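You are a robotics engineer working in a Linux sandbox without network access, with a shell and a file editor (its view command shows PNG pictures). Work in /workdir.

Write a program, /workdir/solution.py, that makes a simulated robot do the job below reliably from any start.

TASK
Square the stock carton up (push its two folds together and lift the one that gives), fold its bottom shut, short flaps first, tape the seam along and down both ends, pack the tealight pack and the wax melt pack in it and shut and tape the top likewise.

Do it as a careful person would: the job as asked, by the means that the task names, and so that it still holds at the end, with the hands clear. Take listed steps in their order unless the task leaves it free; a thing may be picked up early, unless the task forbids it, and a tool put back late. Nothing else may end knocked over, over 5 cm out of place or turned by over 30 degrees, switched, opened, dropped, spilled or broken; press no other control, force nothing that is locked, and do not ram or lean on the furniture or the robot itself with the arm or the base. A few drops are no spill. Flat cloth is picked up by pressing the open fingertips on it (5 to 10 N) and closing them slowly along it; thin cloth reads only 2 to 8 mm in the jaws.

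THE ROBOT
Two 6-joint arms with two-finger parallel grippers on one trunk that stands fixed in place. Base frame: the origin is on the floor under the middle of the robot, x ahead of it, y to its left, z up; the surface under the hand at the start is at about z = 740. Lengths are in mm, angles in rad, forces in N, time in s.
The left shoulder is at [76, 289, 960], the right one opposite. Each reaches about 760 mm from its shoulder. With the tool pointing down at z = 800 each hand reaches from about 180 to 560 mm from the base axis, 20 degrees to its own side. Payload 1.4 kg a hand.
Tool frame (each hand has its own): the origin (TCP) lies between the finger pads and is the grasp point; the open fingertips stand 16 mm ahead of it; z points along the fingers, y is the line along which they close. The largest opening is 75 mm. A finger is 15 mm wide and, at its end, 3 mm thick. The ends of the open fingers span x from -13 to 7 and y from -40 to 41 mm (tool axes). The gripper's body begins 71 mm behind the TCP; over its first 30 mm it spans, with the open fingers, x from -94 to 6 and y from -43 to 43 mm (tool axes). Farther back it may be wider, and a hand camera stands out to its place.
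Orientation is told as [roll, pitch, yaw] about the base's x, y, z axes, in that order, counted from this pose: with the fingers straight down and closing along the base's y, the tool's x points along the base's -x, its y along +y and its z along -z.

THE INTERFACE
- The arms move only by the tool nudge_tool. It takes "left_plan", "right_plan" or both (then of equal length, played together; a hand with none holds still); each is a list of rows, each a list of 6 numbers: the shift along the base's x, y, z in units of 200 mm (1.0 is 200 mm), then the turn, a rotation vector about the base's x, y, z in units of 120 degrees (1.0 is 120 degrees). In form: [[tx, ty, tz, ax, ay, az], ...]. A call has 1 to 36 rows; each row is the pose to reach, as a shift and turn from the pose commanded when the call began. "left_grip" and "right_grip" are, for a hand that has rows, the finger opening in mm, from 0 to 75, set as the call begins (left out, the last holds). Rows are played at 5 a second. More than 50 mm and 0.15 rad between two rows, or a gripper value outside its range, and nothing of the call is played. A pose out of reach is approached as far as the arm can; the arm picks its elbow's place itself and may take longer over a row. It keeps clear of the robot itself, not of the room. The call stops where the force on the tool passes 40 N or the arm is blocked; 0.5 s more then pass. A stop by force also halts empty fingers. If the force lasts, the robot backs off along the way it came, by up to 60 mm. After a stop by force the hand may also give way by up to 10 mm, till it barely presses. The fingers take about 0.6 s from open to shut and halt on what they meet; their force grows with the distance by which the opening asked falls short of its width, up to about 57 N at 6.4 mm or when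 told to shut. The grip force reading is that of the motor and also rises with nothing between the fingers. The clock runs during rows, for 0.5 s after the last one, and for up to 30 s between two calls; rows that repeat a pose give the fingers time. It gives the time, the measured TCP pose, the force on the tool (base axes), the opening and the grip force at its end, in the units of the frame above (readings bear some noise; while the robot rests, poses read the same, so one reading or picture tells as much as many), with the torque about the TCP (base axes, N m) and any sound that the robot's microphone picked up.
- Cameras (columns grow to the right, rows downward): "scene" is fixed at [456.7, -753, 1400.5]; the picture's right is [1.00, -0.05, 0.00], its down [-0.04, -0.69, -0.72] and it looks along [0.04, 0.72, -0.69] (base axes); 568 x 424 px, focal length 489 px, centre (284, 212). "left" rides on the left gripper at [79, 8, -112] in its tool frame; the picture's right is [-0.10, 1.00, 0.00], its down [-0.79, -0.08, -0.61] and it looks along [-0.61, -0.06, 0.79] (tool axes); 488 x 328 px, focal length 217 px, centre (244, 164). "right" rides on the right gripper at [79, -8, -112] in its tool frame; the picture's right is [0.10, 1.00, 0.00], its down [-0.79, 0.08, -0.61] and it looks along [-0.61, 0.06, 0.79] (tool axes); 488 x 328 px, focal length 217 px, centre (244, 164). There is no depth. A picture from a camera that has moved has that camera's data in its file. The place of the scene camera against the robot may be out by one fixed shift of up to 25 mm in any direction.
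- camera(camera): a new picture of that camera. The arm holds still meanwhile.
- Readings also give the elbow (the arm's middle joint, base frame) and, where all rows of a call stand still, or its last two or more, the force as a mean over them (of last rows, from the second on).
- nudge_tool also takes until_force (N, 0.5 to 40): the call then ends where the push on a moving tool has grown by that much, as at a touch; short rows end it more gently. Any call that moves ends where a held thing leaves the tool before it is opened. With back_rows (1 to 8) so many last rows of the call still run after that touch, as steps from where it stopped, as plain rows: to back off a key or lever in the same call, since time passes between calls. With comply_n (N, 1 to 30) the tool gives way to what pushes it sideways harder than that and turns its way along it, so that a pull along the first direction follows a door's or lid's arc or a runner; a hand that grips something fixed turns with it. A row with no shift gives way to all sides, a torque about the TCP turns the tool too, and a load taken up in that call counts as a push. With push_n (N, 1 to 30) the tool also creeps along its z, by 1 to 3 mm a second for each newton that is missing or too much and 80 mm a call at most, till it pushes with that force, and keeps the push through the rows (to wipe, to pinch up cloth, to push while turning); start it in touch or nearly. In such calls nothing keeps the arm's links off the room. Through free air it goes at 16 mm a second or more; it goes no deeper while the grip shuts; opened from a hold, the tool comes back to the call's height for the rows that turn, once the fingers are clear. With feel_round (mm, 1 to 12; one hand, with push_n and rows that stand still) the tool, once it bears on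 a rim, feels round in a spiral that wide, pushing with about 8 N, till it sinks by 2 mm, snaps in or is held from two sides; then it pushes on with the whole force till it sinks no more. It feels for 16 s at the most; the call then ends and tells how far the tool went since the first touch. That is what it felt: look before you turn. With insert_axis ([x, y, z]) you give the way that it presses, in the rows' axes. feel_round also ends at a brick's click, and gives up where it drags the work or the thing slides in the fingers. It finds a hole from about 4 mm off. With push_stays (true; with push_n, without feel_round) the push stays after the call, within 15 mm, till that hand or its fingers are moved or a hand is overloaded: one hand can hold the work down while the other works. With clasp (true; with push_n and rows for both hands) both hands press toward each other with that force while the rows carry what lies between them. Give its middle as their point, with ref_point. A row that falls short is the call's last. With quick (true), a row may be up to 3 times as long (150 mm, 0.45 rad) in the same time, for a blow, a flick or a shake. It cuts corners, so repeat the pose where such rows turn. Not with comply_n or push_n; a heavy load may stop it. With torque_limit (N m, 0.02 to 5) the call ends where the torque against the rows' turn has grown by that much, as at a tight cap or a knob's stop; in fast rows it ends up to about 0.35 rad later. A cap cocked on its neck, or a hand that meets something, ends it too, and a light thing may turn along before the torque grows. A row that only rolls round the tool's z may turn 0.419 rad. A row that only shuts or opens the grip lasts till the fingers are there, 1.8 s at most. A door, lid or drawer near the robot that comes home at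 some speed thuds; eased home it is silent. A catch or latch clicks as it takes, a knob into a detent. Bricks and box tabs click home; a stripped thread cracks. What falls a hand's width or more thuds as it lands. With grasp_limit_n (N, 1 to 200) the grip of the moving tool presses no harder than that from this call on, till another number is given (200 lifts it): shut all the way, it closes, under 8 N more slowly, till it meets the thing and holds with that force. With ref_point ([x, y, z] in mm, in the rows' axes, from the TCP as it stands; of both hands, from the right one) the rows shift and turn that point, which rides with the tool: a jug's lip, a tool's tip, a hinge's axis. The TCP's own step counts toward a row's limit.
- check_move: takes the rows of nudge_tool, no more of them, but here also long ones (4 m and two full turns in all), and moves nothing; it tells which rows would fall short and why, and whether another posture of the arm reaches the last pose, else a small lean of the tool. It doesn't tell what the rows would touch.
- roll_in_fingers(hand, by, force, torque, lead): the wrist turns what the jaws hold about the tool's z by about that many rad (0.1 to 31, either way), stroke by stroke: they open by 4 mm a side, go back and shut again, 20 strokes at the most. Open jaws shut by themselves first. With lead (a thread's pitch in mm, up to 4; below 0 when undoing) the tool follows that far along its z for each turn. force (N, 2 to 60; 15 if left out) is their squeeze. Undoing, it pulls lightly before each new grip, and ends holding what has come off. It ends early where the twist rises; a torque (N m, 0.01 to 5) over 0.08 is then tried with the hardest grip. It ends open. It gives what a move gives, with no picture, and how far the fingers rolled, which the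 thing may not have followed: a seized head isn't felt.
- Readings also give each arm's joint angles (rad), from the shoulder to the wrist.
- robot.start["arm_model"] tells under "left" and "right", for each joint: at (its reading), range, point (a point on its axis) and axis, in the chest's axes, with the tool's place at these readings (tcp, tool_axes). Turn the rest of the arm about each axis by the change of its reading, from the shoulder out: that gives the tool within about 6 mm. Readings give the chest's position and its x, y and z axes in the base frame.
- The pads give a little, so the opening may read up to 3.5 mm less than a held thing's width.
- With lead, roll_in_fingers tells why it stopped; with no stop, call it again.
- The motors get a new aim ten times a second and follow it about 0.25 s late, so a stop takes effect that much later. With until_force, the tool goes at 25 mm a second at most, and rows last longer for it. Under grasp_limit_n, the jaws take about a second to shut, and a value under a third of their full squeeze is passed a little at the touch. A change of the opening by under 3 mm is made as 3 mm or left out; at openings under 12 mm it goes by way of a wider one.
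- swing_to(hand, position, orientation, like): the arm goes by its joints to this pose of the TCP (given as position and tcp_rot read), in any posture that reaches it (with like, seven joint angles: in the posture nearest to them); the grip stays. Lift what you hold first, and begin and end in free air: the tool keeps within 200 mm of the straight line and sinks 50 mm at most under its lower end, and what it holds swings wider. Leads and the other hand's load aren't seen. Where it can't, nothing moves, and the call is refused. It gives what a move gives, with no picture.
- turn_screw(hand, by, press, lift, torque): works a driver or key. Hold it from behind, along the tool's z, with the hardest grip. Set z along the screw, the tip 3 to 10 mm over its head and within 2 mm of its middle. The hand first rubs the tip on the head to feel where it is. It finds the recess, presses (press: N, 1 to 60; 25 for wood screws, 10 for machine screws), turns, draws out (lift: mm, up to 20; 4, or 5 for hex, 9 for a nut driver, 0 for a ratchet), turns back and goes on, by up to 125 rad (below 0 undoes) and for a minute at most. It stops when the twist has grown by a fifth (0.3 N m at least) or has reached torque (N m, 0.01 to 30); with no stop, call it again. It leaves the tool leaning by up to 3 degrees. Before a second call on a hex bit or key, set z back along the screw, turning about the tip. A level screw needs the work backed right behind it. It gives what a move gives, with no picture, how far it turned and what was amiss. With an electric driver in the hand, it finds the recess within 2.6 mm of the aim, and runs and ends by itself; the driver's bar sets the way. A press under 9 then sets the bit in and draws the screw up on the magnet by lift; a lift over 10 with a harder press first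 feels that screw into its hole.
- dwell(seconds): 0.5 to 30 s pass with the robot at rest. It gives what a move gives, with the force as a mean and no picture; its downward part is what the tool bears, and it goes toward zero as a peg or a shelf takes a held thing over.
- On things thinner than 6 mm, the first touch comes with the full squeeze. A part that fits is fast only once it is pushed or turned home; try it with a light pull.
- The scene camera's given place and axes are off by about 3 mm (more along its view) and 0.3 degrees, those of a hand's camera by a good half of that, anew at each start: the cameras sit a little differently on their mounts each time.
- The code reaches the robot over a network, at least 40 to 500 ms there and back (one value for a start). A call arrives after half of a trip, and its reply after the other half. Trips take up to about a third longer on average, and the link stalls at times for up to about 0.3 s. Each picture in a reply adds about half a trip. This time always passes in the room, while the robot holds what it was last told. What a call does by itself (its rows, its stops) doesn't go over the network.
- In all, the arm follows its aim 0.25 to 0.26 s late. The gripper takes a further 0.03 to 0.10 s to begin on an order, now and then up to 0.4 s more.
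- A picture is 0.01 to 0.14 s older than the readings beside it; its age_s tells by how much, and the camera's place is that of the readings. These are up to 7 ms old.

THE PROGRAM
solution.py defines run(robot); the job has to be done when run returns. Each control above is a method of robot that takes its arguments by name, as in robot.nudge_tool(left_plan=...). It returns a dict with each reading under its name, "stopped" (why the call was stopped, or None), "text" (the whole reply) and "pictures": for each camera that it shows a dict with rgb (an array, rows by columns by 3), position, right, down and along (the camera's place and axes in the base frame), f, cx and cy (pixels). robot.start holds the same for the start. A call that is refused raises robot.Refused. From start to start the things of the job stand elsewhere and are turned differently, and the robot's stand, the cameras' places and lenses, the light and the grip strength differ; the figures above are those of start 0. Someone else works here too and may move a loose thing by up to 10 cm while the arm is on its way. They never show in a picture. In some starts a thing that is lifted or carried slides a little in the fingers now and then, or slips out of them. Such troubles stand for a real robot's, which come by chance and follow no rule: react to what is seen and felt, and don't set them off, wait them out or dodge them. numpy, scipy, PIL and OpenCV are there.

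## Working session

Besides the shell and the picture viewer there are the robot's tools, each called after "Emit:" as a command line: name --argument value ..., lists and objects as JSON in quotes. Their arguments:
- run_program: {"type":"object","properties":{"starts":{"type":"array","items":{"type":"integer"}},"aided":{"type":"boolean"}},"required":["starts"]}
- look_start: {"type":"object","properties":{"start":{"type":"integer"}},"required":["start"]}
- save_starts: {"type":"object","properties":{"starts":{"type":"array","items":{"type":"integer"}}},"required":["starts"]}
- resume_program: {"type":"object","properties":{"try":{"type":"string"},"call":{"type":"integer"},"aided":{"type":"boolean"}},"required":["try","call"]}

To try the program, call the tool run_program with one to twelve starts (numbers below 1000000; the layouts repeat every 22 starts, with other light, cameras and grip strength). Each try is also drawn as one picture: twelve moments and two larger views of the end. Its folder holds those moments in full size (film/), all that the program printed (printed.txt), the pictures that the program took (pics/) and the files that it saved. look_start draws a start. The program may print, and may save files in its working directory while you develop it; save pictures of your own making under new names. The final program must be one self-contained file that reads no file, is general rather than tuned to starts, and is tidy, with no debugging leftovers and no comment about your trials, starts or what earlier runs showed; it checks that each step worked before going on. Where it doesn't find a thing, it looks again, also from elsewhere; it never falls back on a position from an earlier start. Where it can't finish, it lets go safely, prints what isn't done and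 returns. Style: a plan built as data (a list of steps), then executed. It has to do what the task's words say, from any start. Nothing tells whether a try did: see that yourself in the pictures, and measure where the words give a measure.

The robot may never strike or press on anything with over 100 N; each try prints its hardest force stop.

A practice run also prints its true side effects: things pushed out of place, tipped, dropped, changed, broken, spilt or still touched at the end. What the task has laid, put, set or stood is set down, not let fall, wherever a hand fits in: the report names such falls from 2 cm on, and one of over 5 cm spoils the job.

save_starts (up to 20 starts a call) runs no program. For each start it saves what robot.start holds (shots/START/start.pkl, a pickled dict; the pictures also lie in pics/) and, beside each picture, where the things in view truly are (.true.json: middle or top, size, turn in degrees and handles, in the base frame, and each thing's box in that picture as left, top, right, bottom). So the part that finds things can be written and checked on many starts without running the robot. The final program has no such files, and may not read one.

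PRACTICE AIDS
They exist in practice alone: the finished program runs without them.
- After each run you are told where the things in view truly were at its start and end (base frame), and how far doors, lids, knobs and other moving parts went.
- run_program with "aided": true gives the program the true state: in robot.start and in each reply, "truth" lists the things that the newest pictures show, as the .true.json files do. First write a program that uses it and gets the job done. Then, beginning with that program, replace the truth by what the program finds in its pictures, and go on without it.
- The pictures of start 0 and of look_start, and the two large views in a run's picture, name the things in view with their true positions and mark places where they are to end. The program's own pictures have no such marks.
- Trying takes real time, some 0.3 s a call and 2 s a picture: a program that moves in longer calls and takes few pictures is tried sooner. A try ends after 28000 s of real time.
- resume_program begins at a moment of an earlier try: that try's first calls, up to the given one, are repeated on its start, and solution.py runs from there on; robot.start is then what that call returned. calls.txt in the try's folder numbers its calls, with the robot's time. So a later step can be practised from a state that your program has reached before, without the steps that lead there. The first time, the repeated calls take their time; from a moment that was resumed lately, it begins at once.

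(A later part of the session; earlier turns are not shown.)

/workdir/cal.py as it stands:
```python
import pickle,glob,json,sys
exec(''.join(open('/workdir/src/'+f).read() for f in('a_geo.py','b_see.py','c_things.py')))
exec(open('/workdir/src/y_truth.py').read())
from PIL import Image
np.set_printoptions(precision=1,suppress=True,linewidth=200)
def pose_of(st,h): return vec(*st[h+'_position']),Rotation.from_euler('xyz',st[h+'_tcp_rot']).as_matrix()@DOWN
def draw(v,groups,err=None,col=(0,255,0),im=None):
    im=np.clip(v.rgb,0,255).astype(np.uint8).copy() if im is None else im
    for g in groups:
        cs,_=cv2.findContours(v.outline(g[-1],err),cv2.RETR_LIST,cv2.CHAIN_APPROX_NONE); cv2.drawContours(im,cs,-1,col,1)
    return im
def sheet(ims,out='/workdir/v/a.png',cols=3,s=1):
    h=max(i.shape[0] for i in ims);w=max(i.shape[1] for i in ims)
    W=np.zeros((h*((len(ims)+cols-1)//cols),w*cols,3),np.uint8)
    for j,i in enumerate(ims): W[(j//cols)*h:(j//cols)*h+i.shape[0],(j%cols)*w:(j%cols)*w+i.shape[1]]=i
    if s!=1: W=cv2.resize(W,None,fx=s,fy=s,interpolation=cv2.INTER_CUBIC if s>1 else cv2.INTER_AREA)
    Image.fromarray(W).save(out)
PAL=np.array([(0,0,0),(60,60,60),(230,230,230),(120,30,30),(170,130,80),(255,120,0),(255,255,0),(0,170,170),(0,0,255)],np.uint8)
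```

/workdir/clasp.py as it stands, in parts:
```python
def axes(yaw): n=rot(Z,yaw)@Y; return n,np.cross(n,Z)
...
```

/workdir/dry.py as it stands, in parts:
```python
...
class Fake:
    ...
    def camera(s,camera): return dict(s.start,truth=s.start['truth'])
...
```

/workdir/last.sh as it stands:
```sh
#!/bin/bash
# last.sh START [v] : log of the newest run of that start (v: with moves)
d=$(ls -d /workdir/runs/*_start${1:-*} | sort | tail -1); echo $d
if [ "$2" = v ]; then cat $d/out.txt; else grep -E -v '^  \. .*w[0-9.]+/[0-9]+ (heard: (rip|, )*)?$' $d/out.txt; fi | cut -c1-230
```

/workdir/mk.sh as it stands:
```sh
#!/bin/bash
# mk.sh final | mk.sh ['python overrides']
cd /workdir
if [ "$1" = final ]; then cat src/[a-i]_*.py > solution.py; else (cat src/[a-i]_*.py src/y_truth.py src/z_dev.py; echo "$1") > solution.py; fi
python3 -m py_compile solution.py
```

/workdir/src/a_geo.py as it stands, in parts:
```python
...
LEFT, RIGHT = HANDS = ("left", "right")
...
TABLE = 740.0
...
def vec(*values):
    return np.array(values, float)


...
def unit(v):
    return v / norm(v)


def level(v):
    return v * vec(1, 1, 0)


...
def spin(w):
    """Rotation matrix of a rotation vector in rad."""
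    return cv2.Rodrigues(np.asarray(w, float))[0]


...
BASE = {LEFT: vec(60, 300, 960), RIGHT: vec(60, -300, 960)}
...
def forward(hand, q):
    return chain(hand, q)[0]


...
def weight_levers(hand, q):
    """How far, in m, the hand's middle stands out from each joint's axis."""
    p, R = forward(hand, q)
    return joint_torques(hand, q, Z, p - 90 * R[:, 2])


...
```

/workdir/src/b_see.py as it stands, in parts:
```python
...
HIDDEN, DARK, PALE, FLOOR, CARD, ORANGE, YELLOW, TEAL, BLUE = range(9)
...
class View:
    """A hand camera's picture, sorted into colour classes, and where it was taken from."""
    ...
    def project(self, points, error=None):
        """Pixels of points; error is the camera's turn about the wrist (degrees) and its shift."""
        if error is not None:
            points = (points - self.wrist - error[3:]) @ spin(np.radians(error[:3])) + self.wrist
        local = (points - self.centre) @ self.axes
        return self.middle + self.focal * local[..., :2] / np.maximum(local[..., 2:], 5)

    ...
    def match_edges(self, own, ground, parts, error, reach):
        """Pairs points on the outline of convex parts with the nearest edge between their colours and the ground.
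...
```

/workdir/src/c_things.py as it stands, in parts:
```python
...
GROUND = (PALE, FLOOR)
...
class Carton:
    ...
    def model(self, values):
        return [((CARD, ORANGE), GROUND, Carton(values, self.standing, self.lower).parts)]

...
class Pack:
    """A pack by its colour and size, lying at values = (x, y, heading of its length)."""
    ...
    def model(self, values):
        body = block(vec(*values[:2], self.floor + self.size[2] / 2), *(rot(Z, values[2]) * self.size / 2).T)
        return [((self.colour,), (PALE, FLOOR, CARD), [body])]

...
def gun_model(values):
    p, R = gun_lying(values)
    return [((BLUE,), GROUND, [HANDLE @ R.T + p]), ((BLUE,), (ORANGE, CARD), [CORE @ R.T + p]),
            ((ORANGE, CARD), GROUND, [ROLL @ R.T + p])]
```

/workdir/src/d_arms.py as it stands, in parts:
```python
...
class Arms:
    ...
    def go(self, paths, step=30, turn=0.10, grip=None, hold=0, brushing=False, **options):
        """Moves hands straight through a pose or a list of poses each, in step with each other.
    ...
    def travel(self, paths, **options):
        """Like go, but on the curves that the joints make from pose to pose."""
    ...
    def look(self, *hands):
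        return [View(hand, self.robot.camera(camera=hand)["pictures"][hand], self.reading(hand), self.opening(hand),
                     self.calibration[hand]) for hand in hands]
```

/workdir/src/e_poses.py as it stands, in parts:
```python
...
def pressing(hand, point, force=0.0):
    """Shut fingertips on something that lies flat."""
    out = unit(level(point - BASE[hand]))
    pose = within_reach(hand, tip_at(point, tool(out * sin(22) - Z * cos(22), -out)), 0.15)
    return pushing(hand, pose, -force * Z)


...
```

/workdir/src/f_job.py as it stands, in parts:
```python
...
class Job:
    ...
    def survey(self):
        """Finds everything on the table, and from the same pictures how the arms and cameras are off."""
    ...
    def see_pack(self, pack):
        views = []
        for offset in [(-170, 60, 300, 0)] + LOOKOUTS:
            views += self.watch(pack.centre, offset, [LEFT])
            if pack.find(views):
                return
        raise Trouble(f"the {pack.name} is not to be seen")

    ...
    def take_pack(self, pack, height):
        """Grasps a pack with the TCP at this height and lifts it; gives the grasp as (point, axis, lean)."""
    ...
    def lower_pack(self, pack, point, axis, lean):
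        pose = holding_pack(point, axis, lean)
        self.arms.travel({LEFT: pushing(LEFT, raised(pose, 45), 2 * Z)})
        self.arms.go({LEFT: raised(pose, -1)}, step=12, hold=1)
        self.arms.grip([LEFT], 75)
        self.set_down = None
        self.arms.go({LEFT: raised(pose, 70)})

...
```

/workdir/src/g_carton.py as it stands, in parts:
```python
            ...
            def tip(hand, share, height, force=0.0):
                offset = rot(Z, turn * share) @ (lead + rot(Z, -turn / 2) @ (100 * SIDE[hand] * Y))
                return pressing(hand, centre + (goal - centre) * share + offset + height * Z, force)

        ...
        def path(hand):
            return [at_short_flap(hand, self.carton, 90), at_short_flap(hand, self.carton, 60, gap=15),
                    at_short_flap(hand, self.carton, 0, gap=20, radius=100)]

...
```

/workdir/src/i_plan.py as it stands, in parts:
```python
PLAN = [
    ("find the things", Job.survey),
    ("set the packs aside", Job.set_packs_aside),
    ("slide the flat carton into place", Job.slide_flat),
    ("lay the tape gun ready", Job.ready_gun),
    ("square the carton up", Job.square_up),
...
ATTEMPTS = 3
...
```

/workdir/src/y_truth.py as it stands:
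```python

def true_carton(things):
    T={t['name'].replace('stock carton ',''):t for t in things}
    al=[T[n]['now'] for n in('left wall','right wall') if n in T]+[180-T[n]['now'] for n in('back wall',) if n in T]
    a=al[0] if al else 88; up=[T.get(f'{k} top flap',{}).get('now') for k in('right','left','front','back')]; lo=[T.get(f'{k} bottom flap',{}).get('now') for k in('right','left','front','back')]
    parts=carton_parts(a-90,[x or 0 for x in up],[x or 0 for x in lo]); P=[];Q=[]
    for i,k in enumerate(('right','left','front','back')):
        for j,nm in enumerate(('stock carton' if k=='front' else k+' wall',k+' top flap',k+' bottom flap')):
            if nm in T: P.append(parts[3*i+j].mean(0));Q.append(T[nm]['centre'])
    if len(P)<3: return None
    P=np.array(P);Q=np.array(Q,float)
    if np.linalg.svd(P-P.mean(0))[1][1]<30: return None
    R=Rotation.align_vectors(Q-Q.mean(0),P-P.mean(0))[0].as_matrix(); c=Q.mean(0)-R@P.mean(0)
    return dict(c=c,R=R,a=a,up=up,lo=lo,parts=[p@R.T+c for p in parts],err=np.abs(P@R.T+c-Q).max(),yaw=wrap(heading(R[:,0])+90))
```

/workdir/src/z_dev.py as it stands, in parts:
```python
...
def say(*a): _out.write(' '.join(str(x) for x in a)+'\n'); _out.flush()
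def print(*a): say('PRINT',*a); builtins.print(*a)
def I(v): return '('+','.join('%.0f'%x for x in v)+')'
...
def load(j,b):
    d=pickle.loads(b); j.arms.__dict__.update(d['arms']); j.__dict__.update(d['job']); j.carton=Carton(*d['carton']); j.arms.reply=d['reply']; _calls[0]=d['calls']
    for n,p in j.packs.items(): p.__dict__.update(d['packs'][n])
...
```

```bash
cd /workdir; ./last.sh 4 v | grep -A3 pull_near | head -12 | cut -c1-170; ./last.sh 9 v | sed -n '/== 4/,/== 6/p' | cut -c1-150
```

```text
  . pull_nearer:892 c27 t51 |L(734,178,830) e(1,-0,-1) F(-15,3,1) w0.0/37 
  . pull_nearer:893 c28 t58 |L(640,197,854) e(1,-2,5) F(16,-3,1) w0.0/36 
  . see_pack:882 c29 t60 |L(582,197,956) e(-0,2,1) F(11,-2,2) w0.0/37 
 wax melt pack #10 q1.00 (753,143,85) TRUE (741,151,758) 85.0 tilt 0
  . pull_nearer:892 c31 t62 |L(734,177,829) e(-2,2,-1) F(8,-2,1) w0.0/37 
  . pull_nearer:893 c32 t69 |L(648,197,854) e(4,2,5) F(4,-0,-1) w0.0/37 
  . see_pack:882 c33 t71 |L(587,192,962) e(-0,1,8) F(-11,3,-5) w0.0/37 
 wax melt pack #11 q1.00 (755,142,85) TRUE (741,151,758) 85.0 tilt 0
  . pull_nearer:892 c35 t73 |L(738,175,828) e(0,1,-2) F(6,-1,1) w0.0/37 
  . pull_nearer:893 c36 t81 |L(648,196,848) e(2,2,-1) F(-2,0,-3) w0.0/37 
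  . see_pack:882 c37 t82 |L(588,191,958) e(-0,0,3) F(-11,2,-5) w0.0/36 
 wax melt pack #12 q0.97 (752,143,-95) TRUE (741,151,758) 85.0 tilt 0
== 4 square the carton up call 57 t100 real 88 cpu 12
  . see_carton:863 c58 t104 |L(409,11,957) e(-2,1,-2) F(4,-1,0) w0.0/38 |R(411,-268,957) e(0,-1,-2) F(7,-1,2) w59.8/0 
 carton #21 see_ q0.99 (514,-128,746) yaw -1 skew 88 (0,1,2,-1) TRUE (516,-135,746) yaw -1 up (100,-2,0) a 2 top -0/0/0/0 bot -/0/0/0
  . square_up:1063 c61 t107 |L(522,98,853) e(4,-0,2) F(-2,0,2) w0.0/39 |R(506,-341,856) e(2,-1,2) F(-8,0,-0) w0.0/42 
 carton #23 conf q0.96 (522,-130,745) yaw -1 skew 89 (0,1,2,-1) TRUE (516,-135,746) yaw -1 up (100,-2,0) a 2 top -0/0/0/0 bot -/0/0/0
  . square_up:1066 c64 t109 |L(516,91,753) e(-2,2,4) F(-8,2,5) w0.0/39 |R(504,-340,756) e(1,-2,4) F(-0,-0,6) w0.0/42 
  . square_up:1069 c65 t112 |L(510,59,754) e(9,27,-8) F(-3,9,2) w0.0/39 |R(506,-327,756) e(6,-72,3) F(-0,-15,7) w0.0/42 
  . square_up:1069 c66 t115 |L(505,61,755) e(29,80,-35) F(-7,26,5) w0.0/38 |R(522,-308,799) e(39,-135,10) F(-1,-28,4) w0.0/42 
  . square_up:1071 c68 t124 |L(510,67,753) e(3,16,0) F(2,6,-0) w0.0/39 |R(497,-77,874) e(2,-72,38) F(-1,-12,16) w0.0/42 
  . square_up:1075 c69 t130 |L(519,143,870) e(1,-0,-1) F(-0,-1,-2) w0.0/39 |R(466,-257,951) e(1,0,-1) F(0,0,-1) w0.0/41 
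  . see_carton:863 c70 t132 |L(414,89,1035) e(0,1,-1) F(2,-1,-1) w0.0/39 |R(414,-190,1038) e(0,-0,1) F(4,1,-0) w0.0/41 
 carton #25 see_ q0.85 (513,-66,823) yaw -2 skew 4 (0,1,2,-1) TRUE (515,-72,823) yaw -2 up (100,-3,-0) a 87 top -0/1/0/-0 bot 0/0/0/0
== 5 stand it bottom up call 72 t132 real 121 cpu 12
  . stand_up:1100 c73 t135 |L(353,52,949) e(1,1,0) F(6,-6,1) w49.7/0 |R(345,-171,949) e(0,1,0) F(3,-0,2) w50.0/0 
 carton #27 conf q0.90 (517,-69,823) yaw -2 skew 3 (-0,1,2,-0) TRUE (515,-72,823) yaw -2 up (100,-3,-0) a 87 top -0/1/0/-0 bot 0/0/0/0
  . stand_up:1102 c76 t137 |L(360,51,833) e(-1,0,-0) F(0,-0,3) w49.7/0 |R(353,-172,835) e(-0,1,2) F(2,-0,5) w50.0/0 
  . stand_up:1103 c77 t140 |L(450,47,819) e(0,-1,0) F(-3,1,3) w49.7/0 |R(444,-175,819) e(1,0,0) F(-3,-0,4) w50.0/0 
  . stand_up:1104 c78 t142 |L(452,48,818) e(3,0,-0) F(-2,0,1) w2.5/56 |R(444,-175,818) e(2,0,-0) F(-1,-1,0) w2.7/56 
  . stand_up:1105 c79 t146 |L(425,50,986) e(-1,2,-3) F(-6,4,-4) w2.5/56 |R(420,-175,988) e(-3,-2,-1) F(-6,-2,-3) w2.5/56 
  . stand_up:1107 c80 t147 |L(427,48,989) e(1,-0,0) F(-3,2,-2) w15.5/0 
  . stand_up:1108 c81 t150 |L(440,48,970) e(2,-1,3) F(1,-1,3) w15.5/0 
  . stand_up:1109 c82 t152 |L(440,48,969) e(2,-1,2) F(0,-0,3) w2.5/56 
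  . stand_up:1107 c83 t154 |R(419,-175,988) e(-4,-1,-1) F(0,-0,1) w15.7/0 
  . stand_up:1108 c84 t157 |R(434,-174,967) e(-0,0,0) F(-0,-1,3) w15.7/0 
  . stand_up:1109 c85 t158 |R(435,-174,967) e(-0,0,0) F(1,0,2) w2.5/56 
  . stand_up:1110 c86 t161 |L(456,52,991) e(-1,1,-2) F(-6,3,-5) w2.5/56 |R(456,-174,990) e(-1,-3,-3) F(-6,-2,-5) w2.5/56 
  . stand_up:1111 c87 t163 |L(456,51,972) e(1,-0,-3) F(-5,5,-2) w2.5/56 |R(455,-174,971) e(-0,-2,-4) F(-0,1,2) w2.5/56 
  . stand_up:1112 c88 t164 |L(456,51,973) e(1,-0,-2) F(-2,1,-0) w39.4/0 |R(455,-174,971) e(-0,-2,-4) F(-2,-0,-0) w39.6/0 
  . stand_up:1113 c89 t166 |L(457,52,1053) e(2,-0,2) F(6,-3,4) w39.4/0 |R(456,-171,1052) e(1,1,1) F(5,2,3) w39.6/0 
  . see_carton:863 c90 t168 |L(357,78,1083) e(0,-1,-0) F(4,-3,3) w39.4/0 |R(357,-200,1085) e(0,-1,1) F(1,2,-1) w39.6/0 
 carton #29 see_ q0.89 (437,-63,871) yaw 2 skew 3 (0,-1,2,0) TRUE (437,-69,871) yaw 2 up (0,0,-100) a 87 top -0/1/1/-0 bot 0/0/0/0
== 6 fold the bottom's short flaps call 92 t168 real 167 cpu 13
```

```bash
cd /workdir; cat >> cal.py <<'E'
def logged(run):
    L=pickle.load(open(glob.glob(f'/workdir/runs/{run}*/log.pkl')[0],'rb'))
    for e in L: e['pic']['rgb']=cv2.imdecode(e['pic']['rgb'],1)
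    return L
def view_of(e,cal=None): return View(e['cam'],e['pic'],e['read'],e['w'],e['cal'] if cal is None else cal)
def true_groups(things):
    G=[]; T={t['name']:t for t in things}; C=true_carton(things)
    if C: G.append(((CARD,ORANGE),GROUND,C['parts']))
    for p in (Pack('tealight pack',YELLOW,(125,46,40)),Pack('wax melt pack',TEAL,(95,54,36))):
        if p.name in T: t=T[p.name]; p.floor=t['centre'][2]-p.size[2]/2; G+=p.model([*t['centre'][:2],t['yaw']])
    if 'blue tape gun' in T and T['blue tape gun']['centre'][2]<775: t=T['blue tape gun']; G+=gun_model([*t['centre'][:2],t['yaw']])
    return G
E
cat > sh.py <<'E'
import sys
from cal import *
L=logged(sys.argv[1]); ims=[]
for k in eval('np.r_['+sys.argv[2]+']'):
    e=L[k]; v=view_of(e); im=draw(v,true_groups([t for x in L if x['call']>=e['call']-1 and x['call']<=e['call']+1 for t in x['truth'] or []])) if 'n' not in sys.argv[5:] else v.rgb.astype(np.uint8)
    cv2.putText(im,f"{k} {e['cam'][0]} {e['where']}",(4,14),0,0.5,(255,0,255),1); ims.append(im)
    if 'c' in sys.argv[5:]: ims.append(PAL[v.classes])
sheet(ims,cols=int(sys.argv[3]),s=float(sys.argv[4]))
E
python3 sh.py 051_start9 '0:8,24,25,26,27,28,29,30,31' 4 0.8
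```

```text
(no output)
```

View /workdir/v/a.png

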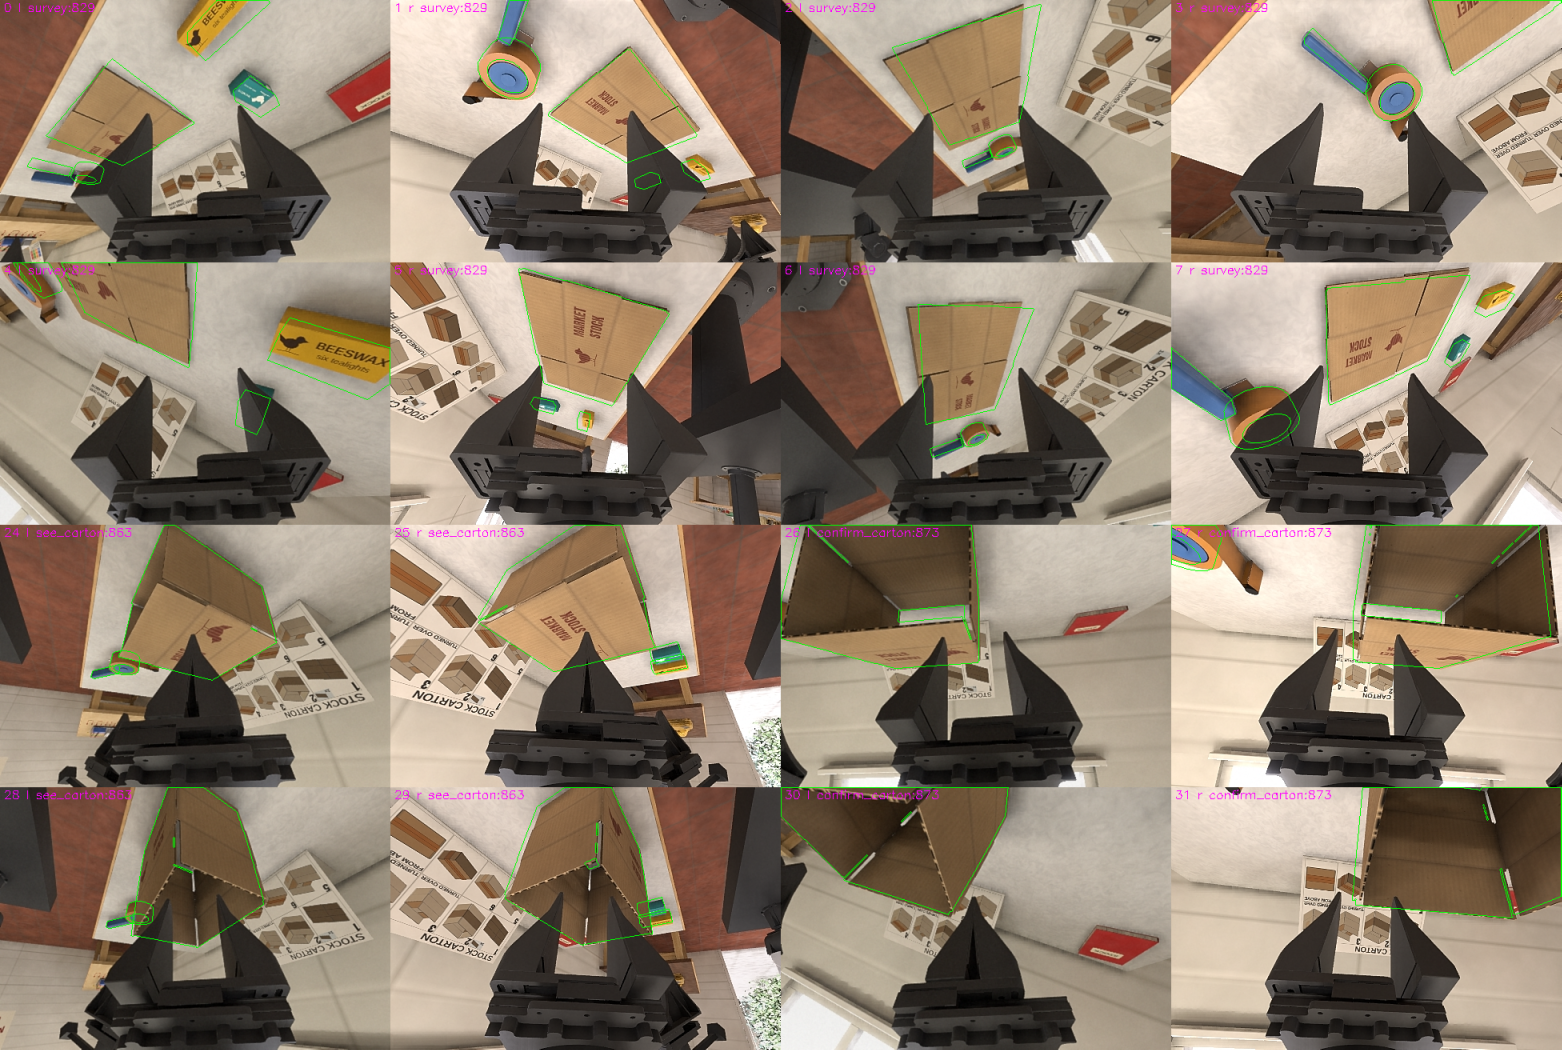

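```bash
cd /workdir; cat > an2.py <<'E'
from cal import *
from scipy.optimize import least_squares
def gather(run):
    L=logged(run); D=[]
    cal={h:[e['cal'] for e in L if e['cam']==h][-1] for h in HANDS}
    for e in L:
        near=[t for x in L if abs(x['call']-e['call'])<=1 or (e['where'].startswith('survey') and x['where'].startswith('survey')) for t in x['truth'] or []]
        G=true_groups(near)
        if not G: continue
        v=view_of(e,cal[e['cam']]); err=np.zeros(6)
        for reach in(14,8,5,4):
            P=[];N=[];E=[]
            for g in G:
                pr,sh,n,ed,_=v.match_edges(*g,err,reach); C=np.vstack(g[2]); a,b=C[pr[:,0]],C[pr[:,1]]
                za,zb=((a-v.centre)@v.axes[:,2])[:,None],((b-v.centre)@v.axes[:,2])[:,None]; ok=(za[:,0]>20)&(zb[:,0]>20); t=sh*za/(sh*za+(1-sh)*zb)
                P.append((a+(b-a)*t)[ok]);N.append(n[ok]);E.append(ed[ok])
            P,N,E=map(np.vstack,(P,N,E))
            if len(P)<25: break
            r=least_squares(lambda x:np.r_[((v.project(P,x)-E)*N).sum(1),x/vec(1,1,1,4,4,4)],err,loss='cauchy',f_scale=reach/4); err=r.x
        else:
            ok=abs(r.fun[:-6])<1.5; D.append((v,P[ok],N[ok],E[ok],e))
    return D
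def cam(v,x,mode):
    lev=weight_levers(v.hand,v.joints); q=x[:6].copy()
    if 'g' in mode: q=q+x[12:18]*lev*10
    if 'b' in mode: q=q+x[18:24]*np.tanh(lev/0.01)
    p,R=forward(v.hand,v.joints+np.radians(q))
    return p+R@(v.mount+x[6:9]),R@(spin(np.radians(x[9:12])) if 'r' in mode else np.eye(3))@v.mount_axes,p
def res(x,D,mode):
    o=[]
    for v,P,N,E,_ in D:
        c,A,_=cam(v,x,mode); l=(P-c)@A; f=v.focal*(1+x[24]/100*('f' in mode)); u=l[:,:2]/l[:,2:]
        u=u*(1+('d' in mode)*x[25]/100*(u**2).sum(1,keepdims=True))
        o.append(((v.middle+f*u-E)*N).sum(1)-('e' in mode)*x[26])
    return np.concatenate(o)
if __name__=='__main__':
  np.set_printoptions(precision=2)
  for run in sys.argv[1:]:
    D=gather(run)
    for h in HANDS:
        d=[x for x in D if x[0].hand==h]; print(run,h,len(d),'self',d[-1][4]['cal'])
        for mode in('','e','efd','er','erg','erb','ergbfd'):
            r=least_squares(lambda x:np.r_[res(x,d,mode),x/np.r_[[3]*6,[4]*3,[1]*3,[2]*15]],np.zeros(27),loss='soft_l1'); x=r.x
            print('  %-7s rms %.2f'%(mode,np.sqrt((r.fun[:-27]**2).mean())),x[:9],*[(k,x[s]) for k,s in(('r',slice(9,12)),('g',slice(12,18)),('b',slice(18,24)),('f',slice(24,25)),('d',slice(25,26)),('e',slice(26,27))) if k in mode])
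E
python3 an2.py 051_start9 051_start4 | sed 's/array//g'
```

```text
051_start9 left 20 self [ 0.63 -0.22 -0.18 -1.29  2.74 -3.69  1.86 -0.19  0.15]
          rms 2.31 [ 1.38 -0.67  1.62 -3.13  2.94 -3.15  0.77  0.41 -1.31]
  e       rms 2.30 [ 1.37 -0.68  1.6  -3.11  2.94 -3.16  0.85  0.39 -1.38] ('e', ([-0.08]))
  efd     rms 2.31 [ 1.37 -0.71  1.61 -3.09  2.94 -3.14  0.3   0.42 -0.36] ('f', ([0.12])) ('d', ([-0.64])) ('e', ([-0.04]))
  er      rms 2.15 [ 1.05 -0.52  1.27 -2.87  2.22 -3.23  1.52 -2.2  -1.71] ('r', ([-0.86,  0.06,  0.18])) ('e', ([-0.09]))
  erg     rms 1.86 [ 0.96 -2.75  2.45 -3.36  2.03 -3.3   0.28 -1.24  0.83] ('r', ([-0.88,  0.42,  0.36])) ('g', ([-0.  , -0.32,  0.03,  0.19, -0.37,  1.87])) ('e', ([-0.05]))
  erb     rms 2.05 [ 1.04 -0.18  0.64 -2.47  2.15 -3.25  1.93 -1.75 -1.96] ('r', ([-0.94, -0.1 ,  0.27])) ('b', ([ 0.  ,  0.08, -0.28,  0.2 ,  0.09,  0.33])) ('e', ([-0.11]))
  ergbfd  rms 1.86 [ 0.92 -2.12  1.76 -3.38  2.01 -3.19 -0.29 -1.38  2.09] ('r', ([-0.88,  0.5 ,  0.42])) ('g', ([ 0.  , -0.34,  0.02,  0.13, -0.63,  4.84])) ('b', ([ 0.  ,  0.83, -0.72,  0.01,  0.03, -0.71])) ('f', ([0.15])) ('d', ([-0.68])) ('e', ([-0.03]))
051_start9 right 18 self [ 0.06  0.03  0.07 -0.13 -0.98  2.28  1.46  1.25  0.78]
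          rms 1.46 [-0.32  0.13  0.12  0.05 -0.78  1.82  0.58 -2.14 -1.85]
  e       rms 1.44 [-0.36  0.1   0.02  0.13 -0.8   1.78  1.1  -1.84 -1.91] ('e', ([-0.3]))
  efd     rms 1.39 [-0.34  0.08  0.06  0.08 -0.78  1.83  1.98 -1.91 -3.39] ('f', ([-0.4])) ('d', ([1.58])) ('e', ([-0.43]))
  er      rms 1.33 [-0.36  0.17 -0.34  0.54 -0.78  2.13  3.22 -0.66 -0.96] ('r', ([ 0.36, -0.38, -0.34])) ('e', ([-0.34]))
  erg     rms 1.17 [-0.31 -0.45 -0.82  0.52 -0.78  2.44  1.17 -1.69 -0.06] ('r', ([ 0.31, -0.16, -0.52])) ('g', ([-0.  , -0.12, -0.27, -0.16,  0.62, -1.87])) ('e', ([-0.16]))
  erb     rms 1.23 [-0.22  0.08  0.    0.22 -0.79  2.25  1.75 -1.64 -1.51] ('r', ([ 0.31, -0.39, -0.39])) ('b', ([ 0.  , -0.04, -0.  , -0.16,  0.26, -0.56])) ('e', ([-0.21]))
  ergbfd  rms 1.10 [-0.24 -0.28 -0.23  0.4  -0.83  2.61  1.58 -1.69 -0.45] ('r', ([ 0.29, -0.17, -0.6 ])) ('g', ([ 0.  , -0.09, -0.1 , -0.63, -2.08, -3.88])) ('b', ([0.  , 0.12, 0.1 , 0.07, 0.6 , 0.5 ])) ('f', ([-0.42])) ('d', ([0.71])) ('e', ([-0.26]))
051_start4 left 13 self [ 0.25 -0.25 -0.11 -1.84  0.14 -1.29  1.23 -0.63  0.21]
          rms 1.58 [ 0.01  1.09 -1.3  -1.08 -0.52 -1.44  2.39  2.1  -2.23]
  e       rms 1.55 [ 0.06  1.09 -1.37 -0.92 -0.55 -1.4   2.06  2.5  -1.78] ('e', ([0.43]))
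  efd     rms 1.49 [ 0.01  0.9  -1.39 -0.79 -0.57 -1.62  2.07  1.99 -0.74] ('f', ([-1.54])) ('d', ([2.69])) ('e', ([0.26]))
  er      rms 1.48 [-0.19  0.97 -1.78 -0.2  -0.87 -0.97  4.01  1.    0.2 ] ('r', ([-0.52, -0.39,  0.53])) ('e', ([0.3]))
  erg     rms 1.42 [-0.04  0.15 -0.78 -0.56 -0.62 -0.94  2.83  1.9   0.55] ('r', ([-0.3 , -0.28,  0.45])) ('g', ([ 0.  , -0.14,  0.22, -0.41,  0.05, -1.26])) ('e', ([0.29]))
  erb     rms 1.38 [ 0.11  1.25 -1.59  0.25 -0.65 -0.88  3.16  2.78 -2.72] ('r', ([-0.39, -1.09,  0.47])) ('b', ([-0.  , -0.53,  0.66,  0.12,  0.56, -0.59])) ('e', ([0.22]))
  ergbfd  rms 1.10 [-0.28  3.63 -0.91  2.02 -1.64 -1.38  6.15  2.75 -5.47] ('r', ([-0.47, -1.68,  0.37])) ('g', ([-0.  ,  0.35,  1.48, -2.55, -4.39, -9.32])) ('b', ([-0.  , -1.19,  0.39,  0.09,  2.62,  0.94])) ('f', ([0.08])) ('d', ([2.03])) ('e', ([0.13]))
051_start4 right 5 self [-0.55 -0.04 -0.05 -0.83 -1.16 -0.09  1.14  0.97  0.37]
          rms 1.63 [-0.79  1.87 -4.29  2.37 -0.68 -0.61  2.8   6.95  4.9 ]
  e       rms 1.62 [-0.76  2.02 -4.49  2.45 -0.65 -0.59  2.84  7.12  4.94] ('e', ([0.1]))
  efd     rms 1.42 [-0.54  2.25 -4.25  2.03 -0.55 -0.46 -7.78  8.03 15.86] ('f', ([-4.])) ('d', ([-2.42])) ('e', ([0.13]))
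  er      rms 1.58 [-0.87  2.6  -4.72  2.23 -0.79 -0.09  4.2  10.08  3.4 ] ('r', ([ 0.43, -0.15, -0.63])) ('e', ([0.12]))
  erg     rms 1.13 [-1.64 -1.45  1.38  3.5  -1.5  -0.69  4.06  3.62 14.48] ('r', ([-0.57,  0.74, -0.68])) ('g', ([ 0.  , -0.78,  2.62, -4.61, -0.73, -4.59])) ('e', ([0.03]))
  erb     rms 1.23 [-1.17  0.41 -4.66  4.84 -1.21 -0.58  4.52  1.28 17.62] ('r', ([-0.28,  1.01, -0.35])) ('b', ([-0.  , -0.18,  1.35, -0.98, -0.46, -0.29])) ('e', ([0.02]))
  ergbfd  rms 0.82 [-1.48  1.57 -1.74  5.53 -1.33 -0.75 -1.12  8.56 23.67] ('r', ([-0.08,  0.82, -0.72])) ('g', ([ -0.  ,  -0.24,   2.39,  -2.65,  -2.79, -18.98])) ('b', ([ 0.  , -0.65,  0.71, -0.8 ,  0.23,  2.78])) ('f', ([-2.87])) ('d', ([-1.21])) ('e', ([0.1]))
```

```bash
cd /workdir; cat > /tmp/a3.py <<'E'
import sys; sys.path.insert(0,'/workdir')
from an2 import *
D=gather('051_start9')
for h in HANDS:
    d=[x for x in D if x[0].hand==h]
    r=least_squares(lambda x:np.r_[res(x,d,'er'),x/np.r_[[3]*6,[4]*3,[1]*3,[2]*15]],np.zeros(27),loss='soft_l1'); x0=r.x; print(h,x0[:12])
    for one in d:
        f=lambda y:np.r_[res(x0+np.r_[y,np.zeros(21)],[one],'er')/2,y/vec(.3,.3,.3,.7,.7,.7)]
        r=least_squares(f,np.zeros(6),loss='soft_l1'); v=one[0]
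        print('%-18s'%one[4]['where'],len(one[1]),'q',np.round(v.joints,1),'dq',r.x,'rms %.1f>%.1f'%(np.sqrt((f(np.zeros(6))[:-6]**2).mean())*2,np.sqrt((r.fun[:-6]**2).mean())*2),'mount',v.mount,'age',one[4]['pic'].get('age_s'))
E
python3 /tmp/a3.py
```

```text
left [ 1.  -0.5  1.3 -2.9  2.2 -3.2  1.5 -2.2 -1.7 -0.9  0.1  0.2]
survey:829         219 q [ 0.2  0.2  1.6  1.2  1.5 -0.4] dq [-0.1 -0.3 -0.1  0.6 -0.2  0.2] rms 1.3>0.6 mount [  78.     6.9 -113. ] age 0.082
survey:829         196 q [ 0.5  0.3  1.6  0.8  1.3 -1.1] dq [ 0.4  0.2 -0.1 -0.3  0.7  0.6] rms 1.1>0.6 mount [  78.     7.2 -112.9] age 0.076
survey:829         192 q [0.1 0.1 2.  0.5 1.1 0.5] dq [ 0.5 -0.6 -0.   0.5  0.4  0.9] rms 1.7>0.6 mount [  78.     7.3 -113. ] age 0.081
survey:829         160 q [ 0.8  0.1  1.7  0.9  1.7 -0.6] dq [ 0.1  0.3 -0.  -0.3  0.2  0.2] rms 0.8>0.5 mount [  77.8    7.4 -113.3] age 0.098
take_pack:908      160 q [ 0.2  0.5  1.8  0.9  1.5 -1.2] dq [ 0.2 -0.  -0.4  0.7 -0.3  0. ] rms 2.3>0.6 mount [  77.9    7.2 -112.9] age 0.098
set_packs_aside:943 101 q [-0.3  0.6  1.6  0.9  1.5 -0.2] dq [-0.7 -0.1  0.1  1.4 -0.6 -0.6] rms 5.1>0.4 mount [  78.     6.6 -112.7] age 0.089
take_pack:908      62 q [0.1 1.  1.  0.7 1.7 0.4] dq [-0.2 -0.4  0.   1.8  0.3 -0.1] rms 8.7>0.4 mount [  78.1    7.  -113.1] age 0.09
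set_packs_aside:943 149 q [-0.1  0.2  2.3  0.2  1.5 -0. ] dq [-0.2 -0.5  0.1  0.8 -0.3 -0.1] rms 1.1>0.5 mount [  77.9    7.2 -113.3] age 0.082
see_carton:863     136 q [ 0.8  0.5  1.3  1.   1.5 -0.1] dq [ 0.2  0.3 -0.  -0.6  0.3  0.4] rms 1.4>0.6 mount [  77.7    7.1 -113.2] age 0.08
confirm_carton:873 191 q [0.7 0.9 1.1 0.8 1.5 0.1] dq [ 0.2  0.2 -0.  -0.3  0.2 -0. ] rms 1.4>0.5 mount [  78.2    6.9 -113. ] age 0.072
see_carton:863     180 q [ 0.6  0.6  1.2  1.1  1.4 -0.2] dq [ 0.   0.3  0.  -0.5  0.3  0.4] rms 1.5>0.6 mount [  77.9    6.9 -113.4] age 0.1
see_carton:863     174 q [ 0.7  0.6  1.2  1.1  1.4 -0.2] dq [ 0.1  0.3  0.  -0.4  0.3  0.3] rms 1.2>0.7 mount [  77.9    6.9 -113.1] age 0.09
confirm_carton:873 99 q [0.1 1.  1.1 0.8 0.7 0.3] dq [ 0.1  0.1  0.1 -0.1  0.   0.4] rms 1.0>0.6 mount [  77.8    7.2 -113.1] age 0.075
see_carton:863     106 q [ 0.5  0.4  1.1  1.3  1.4 -0.3] dq [-1.2  2.4  0.3 -1.4 -1.9 -0.6] rms 3.4>1.0 mount [  77.7    6.6 -113. ] age 0.083
confirm_carton:873 158 q [0.8 0.1 1.9 0.6 2.  0.7] dq [ 0.4 -0.1 -0.2  0.3  0.7 -0. ] rms 1.2>0.6 mount [  77.8    7.1 -113.2] age 0.082
see_carton:863     123 q [ 0.6  0.3  1.1  1.4  1.4 -0.2] dq [ 0.1 -0.2 -0.   0.2  0.1 -0.1] rms 0.7>0.5 mount [  77.8    7.1 -113.1] age 0.097
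confirm_carton:873 93 q [0.3 0.2 1.5 1.  1.3 0.6] dq [ 0.1 -0.  -0.   0.  -0.  -0.2] rms 0.7>0.5 mount [  78.     7.1 -113.1] age 0.085
see_carton:863     126 q [ 0.7  0.3  1.1  1.4  1.4 -0.2] dq [-0.  -0.2 -0.1  0.1  0.1 -0.1] rms 0.6>0.5 mount [  77.8    7.3 -113.3] age 0.08
confirm_carton:873 112 q [0.9 0.1 1.8 0.5 1.7 1.2] dq [ 1.1  0.   0.3 -0.5  1.8  0.1] rms 1.6>0.7 mount [  77.9    7.2 -112.8] age 0.094
see_carton:863     143 q [ 0.7  0.2  1.1  1.5  1.4 -0.2] dq [ 0.3 -0.4 -0.3  0.4  0.1 -0.2] rms 1.4>0.7 mount [  77.8    6.6 -112.9] age 0.086
right [-0.4  0.2 -0.3  0.5 -0.8  2.1  3.2 -0.7 -1.   0.4 -0.4 -0.3]
survey:829         207 q [-0.4  0.2  1.6  1.3  1.4 -1.1] dq [-0.1  0.3  0.1 -0.3 -0.2 -0. ] rms 0.7>0.6 mount [  78.1   -8.5 -113.3] age 0.08
survey:829         151 q [-0.7  0.6  1.1  1.4  1.3  0. ] dq [ 0.2  0.1  0.  -0.3 -0.2  0.2] rms 1.4>0.6 mount [  77.8   -8.5 -113.2] age 0.082
survey:829         158 q [-0.4  0.3  1.6  1.2  1.1 -2. ] dq [-0.3  0.1  0.   0.   0.1 -0.4] rms 1.7>0.6 mount [  78.    -8.3 -113.3] age 0.102
survey:829         232 q [-0.6  0.4  1.7  1.2  0.9 -0.6] dq [ 0.1  0.1 -0.1 -0.4 -0.3 -0.4] rms 1.8>0.6 mount [  78.1   -8.4 -113.4] age 0.087
see_carton:863     131 q [ 0.   0.   1.8  1.   1.3 -0.9] dq [ 0.1  0.2  0.  -0.3  0.1  0.2] rms 0.8>0.6 mount [  78.2   -8.  -113.2] age 0.101
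confirm_carton:873 131 q [ 0.2  0.5  1.9  0.4  1.6 -0. ] dq [-0.3  0.1  0.1 -0.3 -0.3 -0.4] rms 0.8>0.6 mount [  77.8   -8.1 -113.2] age 0.083
see_carton:863     148 q [ 0.1  0.2  1.7  1.   1.3 -0.9] dq [ 0.1  0.2  0.  -0.2  0.  -0.2] rms 1.0>0.6 mount [  78.9   -7.8 -113.8] age 0.102
take_gun:968       154 q [-0.5  0.6  1.5  0.8  1.4 -0.7] dq [ 0.1  0.3 -0.  -0.4 -0.6 -0.2] rms 1.5>0.6 mount [  78.1   -8.3 -113.6] age 0.093
lay_gun:991        134 q [-0.7  0.6  1.4  1.1  1.2 -1.6] dq [ 0.1  0.2  0.1 -0.3 -0.2 -0. ] rms 0.7>0.5 mount [  77.4   -8.8 -113.1] age 0.102
see_carton:863     147 q [ 0.1  0.2  1.7  1.   1.3 -0.9] dq [ 0.1  0.2  0.  -0.3  0.1 -0.1] rms 0.7>0.5 mount [  78.2   -8.3 -113.4] age 0.088
confirm_carton:873 155 q [-0.1  0.6  1.6  0.6  1.6 -0.1] dq [ 0.3  0.   0.  -0.1 -0.1  0.1] rms 2.3>0.6 mount [  78.2   -8.2 -113.1] age 0.086
see_carton:863     143 q [ 0.3  0.3  1.3  1.3  1.4 -0.7] dq [-0.1  0.1  0.  -0.   0.2 -0.1] rms 1.3>0.4 mount [  77.8   -7.8 -113.1] age 0.095
confirm_carton:873 196 q [ 0.6 -0.2  2.3  0.5  2.   0.4] dq [-0.8 -0.4  0.7 -0.8 -0.6 -0.9] rms 1.7>0.5 mount [  78.    -8.2 -113.2] age 0.07
see_carton:863     118 q [ 0.3  0.1  1.3  1.4  1.4 -0.7] dq [ 0.1 -0.   0.   0.1  0.1 -0.5] rms 0.9>0.6 mount [  78.1   -8.2 -113.2] age 0.085
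confirm_carton:873 90 q [0.4 0.2 1.4 1.  1.8 0.2] dq [0.3 0.1 0.  0.1 0.8 1.2] rms 1.1>0.7 mount [  78.1   -7.5 -113.3] age 0.073
see_carton:863     140 q [ 0.3  0.   1.4  1.5  1.4 -0.6] dq [-0.  -0.   0.   0.   0.2 -0.3] rms 0.8>0.6 mount [  77.7   -8.  -113.5] age 0.092
confirm_carton:873 79 q [0.2 0.6 1.  0.8 1.1 0.5] dq [ 0.1 -0.   0.   0.2  0.1 -0.4] rms 2.0>0.5 mount [  77.6   -8.1 -112.9] age 0.082
see_carton:863     142 q [ 0.3 -0.   1.4  1.5  1.4 -0.6] dq [-0.  -0.2 -0.2  0.2  0.2 -0.2] rms 0.9>0.6 mount [  77.9   -8.3 -113.4] age 0.097
```

```bash
cd /workdir; cat > /tmp/x.py <<'E'
def exp(job):
    a=job.arms; job.survey(); tea,pack=job.packs.values()
    point, axis, lean = job.take_pack(tea, TABLE + 27); job.lower_pack(tea, vec(470,420,767), -X, lean)
    job.see_pack(pack)
    def t():
        r=a.robot.camera(camera='scene'); say('   truth',[(x['centre'],x['yaw'],x['tilt']) for x in r['truth'] if 'wax' in x['name']],'tip',I(a.tip(LEFT)))
    out = unit(level(pack.centre - BASE[LEFT]))
    for F,off in ((9,0),(18,0),(4,0)):
        end = -np.copysign(pack.size[0] / 2 - 20, pack.axis @ out) * pack.axis
        point = pack.centre + end - 6 * out + pack.size[2] / 2 * Z; say('point',I(point),F)
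        a.travel({LEFT: pressing(LEFT, point + 45 * Z)}, grip=0); a.look(LEFT)
        a.go({LEFT:pressing(LEFT,point+8*Z)},step=12,hold=1); a.look(LEFT)
        a.go({LEFT:pressing(LEFT,point,F)},step=12,hold=1); t(); a.look(LEFT)
        for d in (15,30,50): a.go({LEFT:pressing(LEFT,point-d*out,F)},step=8,hold=1); t()
        a.go({LEFT:[pressing(LEFT,point-50*out),pressing(LEFT,point-50*out+60*Z)]}); job.see_pack(pack)
PLAN[:]=[('x',exp)]; ATTEMPTS=1
E
./mk.sh "$(cat /tmp/x.py)"
```

```text
(no output)
```

Emit:
run_program --starts '[4]' --aided true

```text
start 4: the program ran to its end; ended at 101 s after 81 calls; force stops 0; side effects: none; picture: runs/052_start4/film.png
truly, at the start (base frame, mm): stock carton middle [501.0, -134.0, 742.0], turned -87.0 degrees; tealight pack middle [589.0, 176.0, 760.0], turned -163.0 degrees; stock carton inside top [457.0, -137.0, 823.0], turned -87.0 degrees; wax melt pack middle [741.0, 151.0, 758.0], turned 85.0 degrees; stock carton back bottom flap middle [419.0, -299.0, 751.0], turned to 0.0 degrees (shut 90.0, open 0.0); stock carton back wall middle [510.0, -294.0, 751.0], turned to 178.0 degrees (shut 90.0, open 0.0)
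truly, at the end (base frame, mm): tealight pack middle [472.0, 421.0, 760.0], turned 180.0 degrees; stock carton inside top [457.0, -137.0, 823.0], turned -87.0 degrees; wax melt pack middle [742.0, 151.0, 758.0], turned 85.0 degrees; stock carton back bottom flap middle [419.0, -299.0, 751.0], turned to 0.0 degrees (shut 90.0, open 0.0); stock carton back wall middle [510.0, -294.0, 751.0], turned to 178.0 degrees (shut 90.0, open 0.0); stock carton front bottom flap middle [410.0, -140.0, 742.0], turned to 0.0 degrees (shut 90.0, open 0.0); stock carton left bottom flap middle [412.0, -109.0, 748.0], turned to 0.0 degrees (shut 90.0, open 0.0); stock carton left wall middle [499.0, -104.0, 748.0], turned to 2.0 degrees (shut 90.0, open 0.0); stock carton back top flap middle [601.0, -289.0, 751.0], turned to 0.0 degrees (shut 90.0, open 0.0); stock carton front top flap middle [592.0, -129.0, 742.0], turned to 0.0 degrees (shut 90.0, open 0.0); stock carton left top flap middle [587.0, -99.0, 748.0], turned to 0.0 degrees (shut 90.0, open 0.0); blue tape gun middle [602.0, -491.0, 769.0], turned 10.0 degrees
truly, parts that move: stock carton back bottom flap turns from 90 (shut) to 0 (open) degrees: 0 at the start, 0 to 0 on the way, 0 at the end; stock carton back wall turns from 90 (shut) to 0 (open) degrees: 178 at the start, 178 to 178 on the way, 178 at the end; stock carton back top flap turns from 90 (shut) to 0 (open) degrees: 0 at the start, 0 to 0 on the way, 0 at the end; stock carton front bottom flap turns from 90 (shut) to 0 (open) degrees: 0 at the start, 0 to 0 on the way, 0 at the end; stock carton left bottom flap turns from 90 (shut) to 0 (open) degrees: 0 at the start, 0 to 0 on the way, 0 at the end; stock carton left wall turns from 90 (shut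) to 0 (open) degrees: 2 at the start, 2 to 2 on the way, 2 at the end; stock carton left top flap turns from 90 (shut) to 0 (open) degrees: 0 at the start, 0 to 0 on the way, 0 at the end; stock carton right bottom flap turns from 90 (shut) to 0 (open) degrees: -0 at the start, -0 to -0 on the way, -0 at the end
```

```bash
cd /workdir; ./last.sh 4 v | sed -n '/^point/,$p' | cut -c1-130 | grep -v see_pack; python3 sh.py 052_start4 '10:13' 3 1 n
```

```text
point (748,175,776) 9
  . exp:1560 c33 t59 |L(732,180,826) e(-4,2,-4) F(-10,2,1) w0.0/37 
  . exp:1561 c35 t60 |L(734,181,793) e(-1,3,-1) F(-0,0,2) w0.0/37 
  . exp:1562 c37 t63 |L(737,180,788) e(60,-8,89) F(-4,-0,10) w0.0/37 
   truth [([741.0, 151.0, 758.0], 85.0, 0)] tip (750,178,778)
  . exp:1563 c40 t65 |L(723,183,789) e(59,-7,84) F(6,-0,8) w0.0/37 
   truth [([741.0, 151.0, 758.0], 85.0, 0)] tip (735,181,779)
  . exp:1563 c42 t66 |L(685,191,757) e(32,-3,44) F(0,-0,6) w0.0/37 
   truth [([741.0, 151.0, 758.0], 85.0, 0)] tip (695,189,744)
  . exp:1563 c44 t67 |L(671,192,758) e(32,-4,36) F(-1,-0,1) w0.0/36 
   truth [([741.0, 151.0, 758.0], 85.0, 0)] tip (680,191,745)
  . exp:1564 c46 t69 |L(691,189,849) e(3,1,1) F(-4,0,-3) w0.0/36 
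 wax melt pack #15 q1.00 (751,145,-95) TRUE (741,151,758) 85.0 tilt 0
point (747,174,776) 18
  . exp:1560 c49 t72 |L(733,179,826) e(-2,3,-5) F(-4,0,2) w0.0/37 
  . exp:1561 c51 t74 |L(735,179,793) e(0,3,-1) F(1,0,2) w0.0/36 
  . exp:1562 c53 t78 |L(735,179,781) e(130,-21,153) F(0,-1,17) w0.0/36 
   truth [([742.0, 151.0, 758.0], 85.0, 0)] tip (748,176,772)
  . exp:1563 c56 t80 |L(722,182,784) e(126,-20,143) F(3,-0,15) w0.0/37 
   truth [([742.0, 151.0, 758.0], 85.0, 0)] tip (735,180,774)
  . exp:1563 c58 t81 |L(684,189,754) e(95,-15,101) F(2,0,12) w0.0/37 
   truth [([742.0, 151.0, 758.0], 85.0, 0)] tip (694,187,741)
  . exp:1563 c60 t82 |L(678,190,755) e(96,-16,87) F(3,-1,8) w0.0/36 
   truth [([742.0, 151.0, 758.0], 85.0, 0)] tip (688,188,742)
  . exp:1564 c62 t85 |L(690,190,849) e(2,3,1) F(10,-2,-2) w0.0/36 
 wax melt pack #19 q1.00 (751,146,-95) TRUE (742,151,758) 85.0 tilt 0
point (747,174,776) 4
  . exp:1560 c65 t88 |L(732,178,825) e(-2,1,-5) F(-11,2,2) w0.0/36 
  . exp:1561 c67 t90 |L(733,179,793) e(-2,2,-1) F(1,0,3) w0.0/38 
  . exp:1562 c69 t92 |L(737,178,790) e(27,-3,45) F(-7,2,8) w0.0/37 
   truth [([742.0, 151.0, 758.0], 85.0, 0)] tip (750,176,781)
  . exp:1563 c72 t93 |L(727,182,791) e(30,-2,43) F(6,-1,2) w0.0/37 
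   truth [([742.0, 151.0, 758.0], 85.0, 0)] tip (739,180,782)
  . exp:1563 c74 t94 |L(689,188,765) e(6,1,12) F(1,0,1) w0.0/37 
   truth [([742.0, 151.0, 758.0], 85.0, 0)] tip (700,187,753)
  . exp:1563 c76 t95 |L(672,191,767) e(5,0,9) F(-3,1,-1) w0.0/37 
   truth [([742.0, 151.0, 758.0], 85.0, 0)] tip (681,189,754)
  . exp:1564 c78 t97 |L(689,188,850) e(1,1,3) F(-12,3,-2) w0.0/37 
 wax melt pack #23 q1.00 (752,144,-95) TRUE (742,151,758) 85.0 tilt 0
 cal {'left': array([ 0.2, -0.2, -0.1, -1.9,  0.1, -1.3,  1.4, -0.5,  0.3]), 'right': array([-0.5, -0. , -0.1, -0.9, -1.2, -0.1,  
 err carton (5,0,-0) -0.6 ('(164,-336)', 13.1) ('(10,-7)', 0.3) ('(3,0)', -0.2)
  . clear_hands:1390 c81 t101 |L(326,301,1009) e(-4,1,-1) F(4,-0,2) w0.0/37 |R(329,-300,1009) e(-1,-0,-1) F(5,-1,4) w75.0/0 
== end call 81 real 86
```

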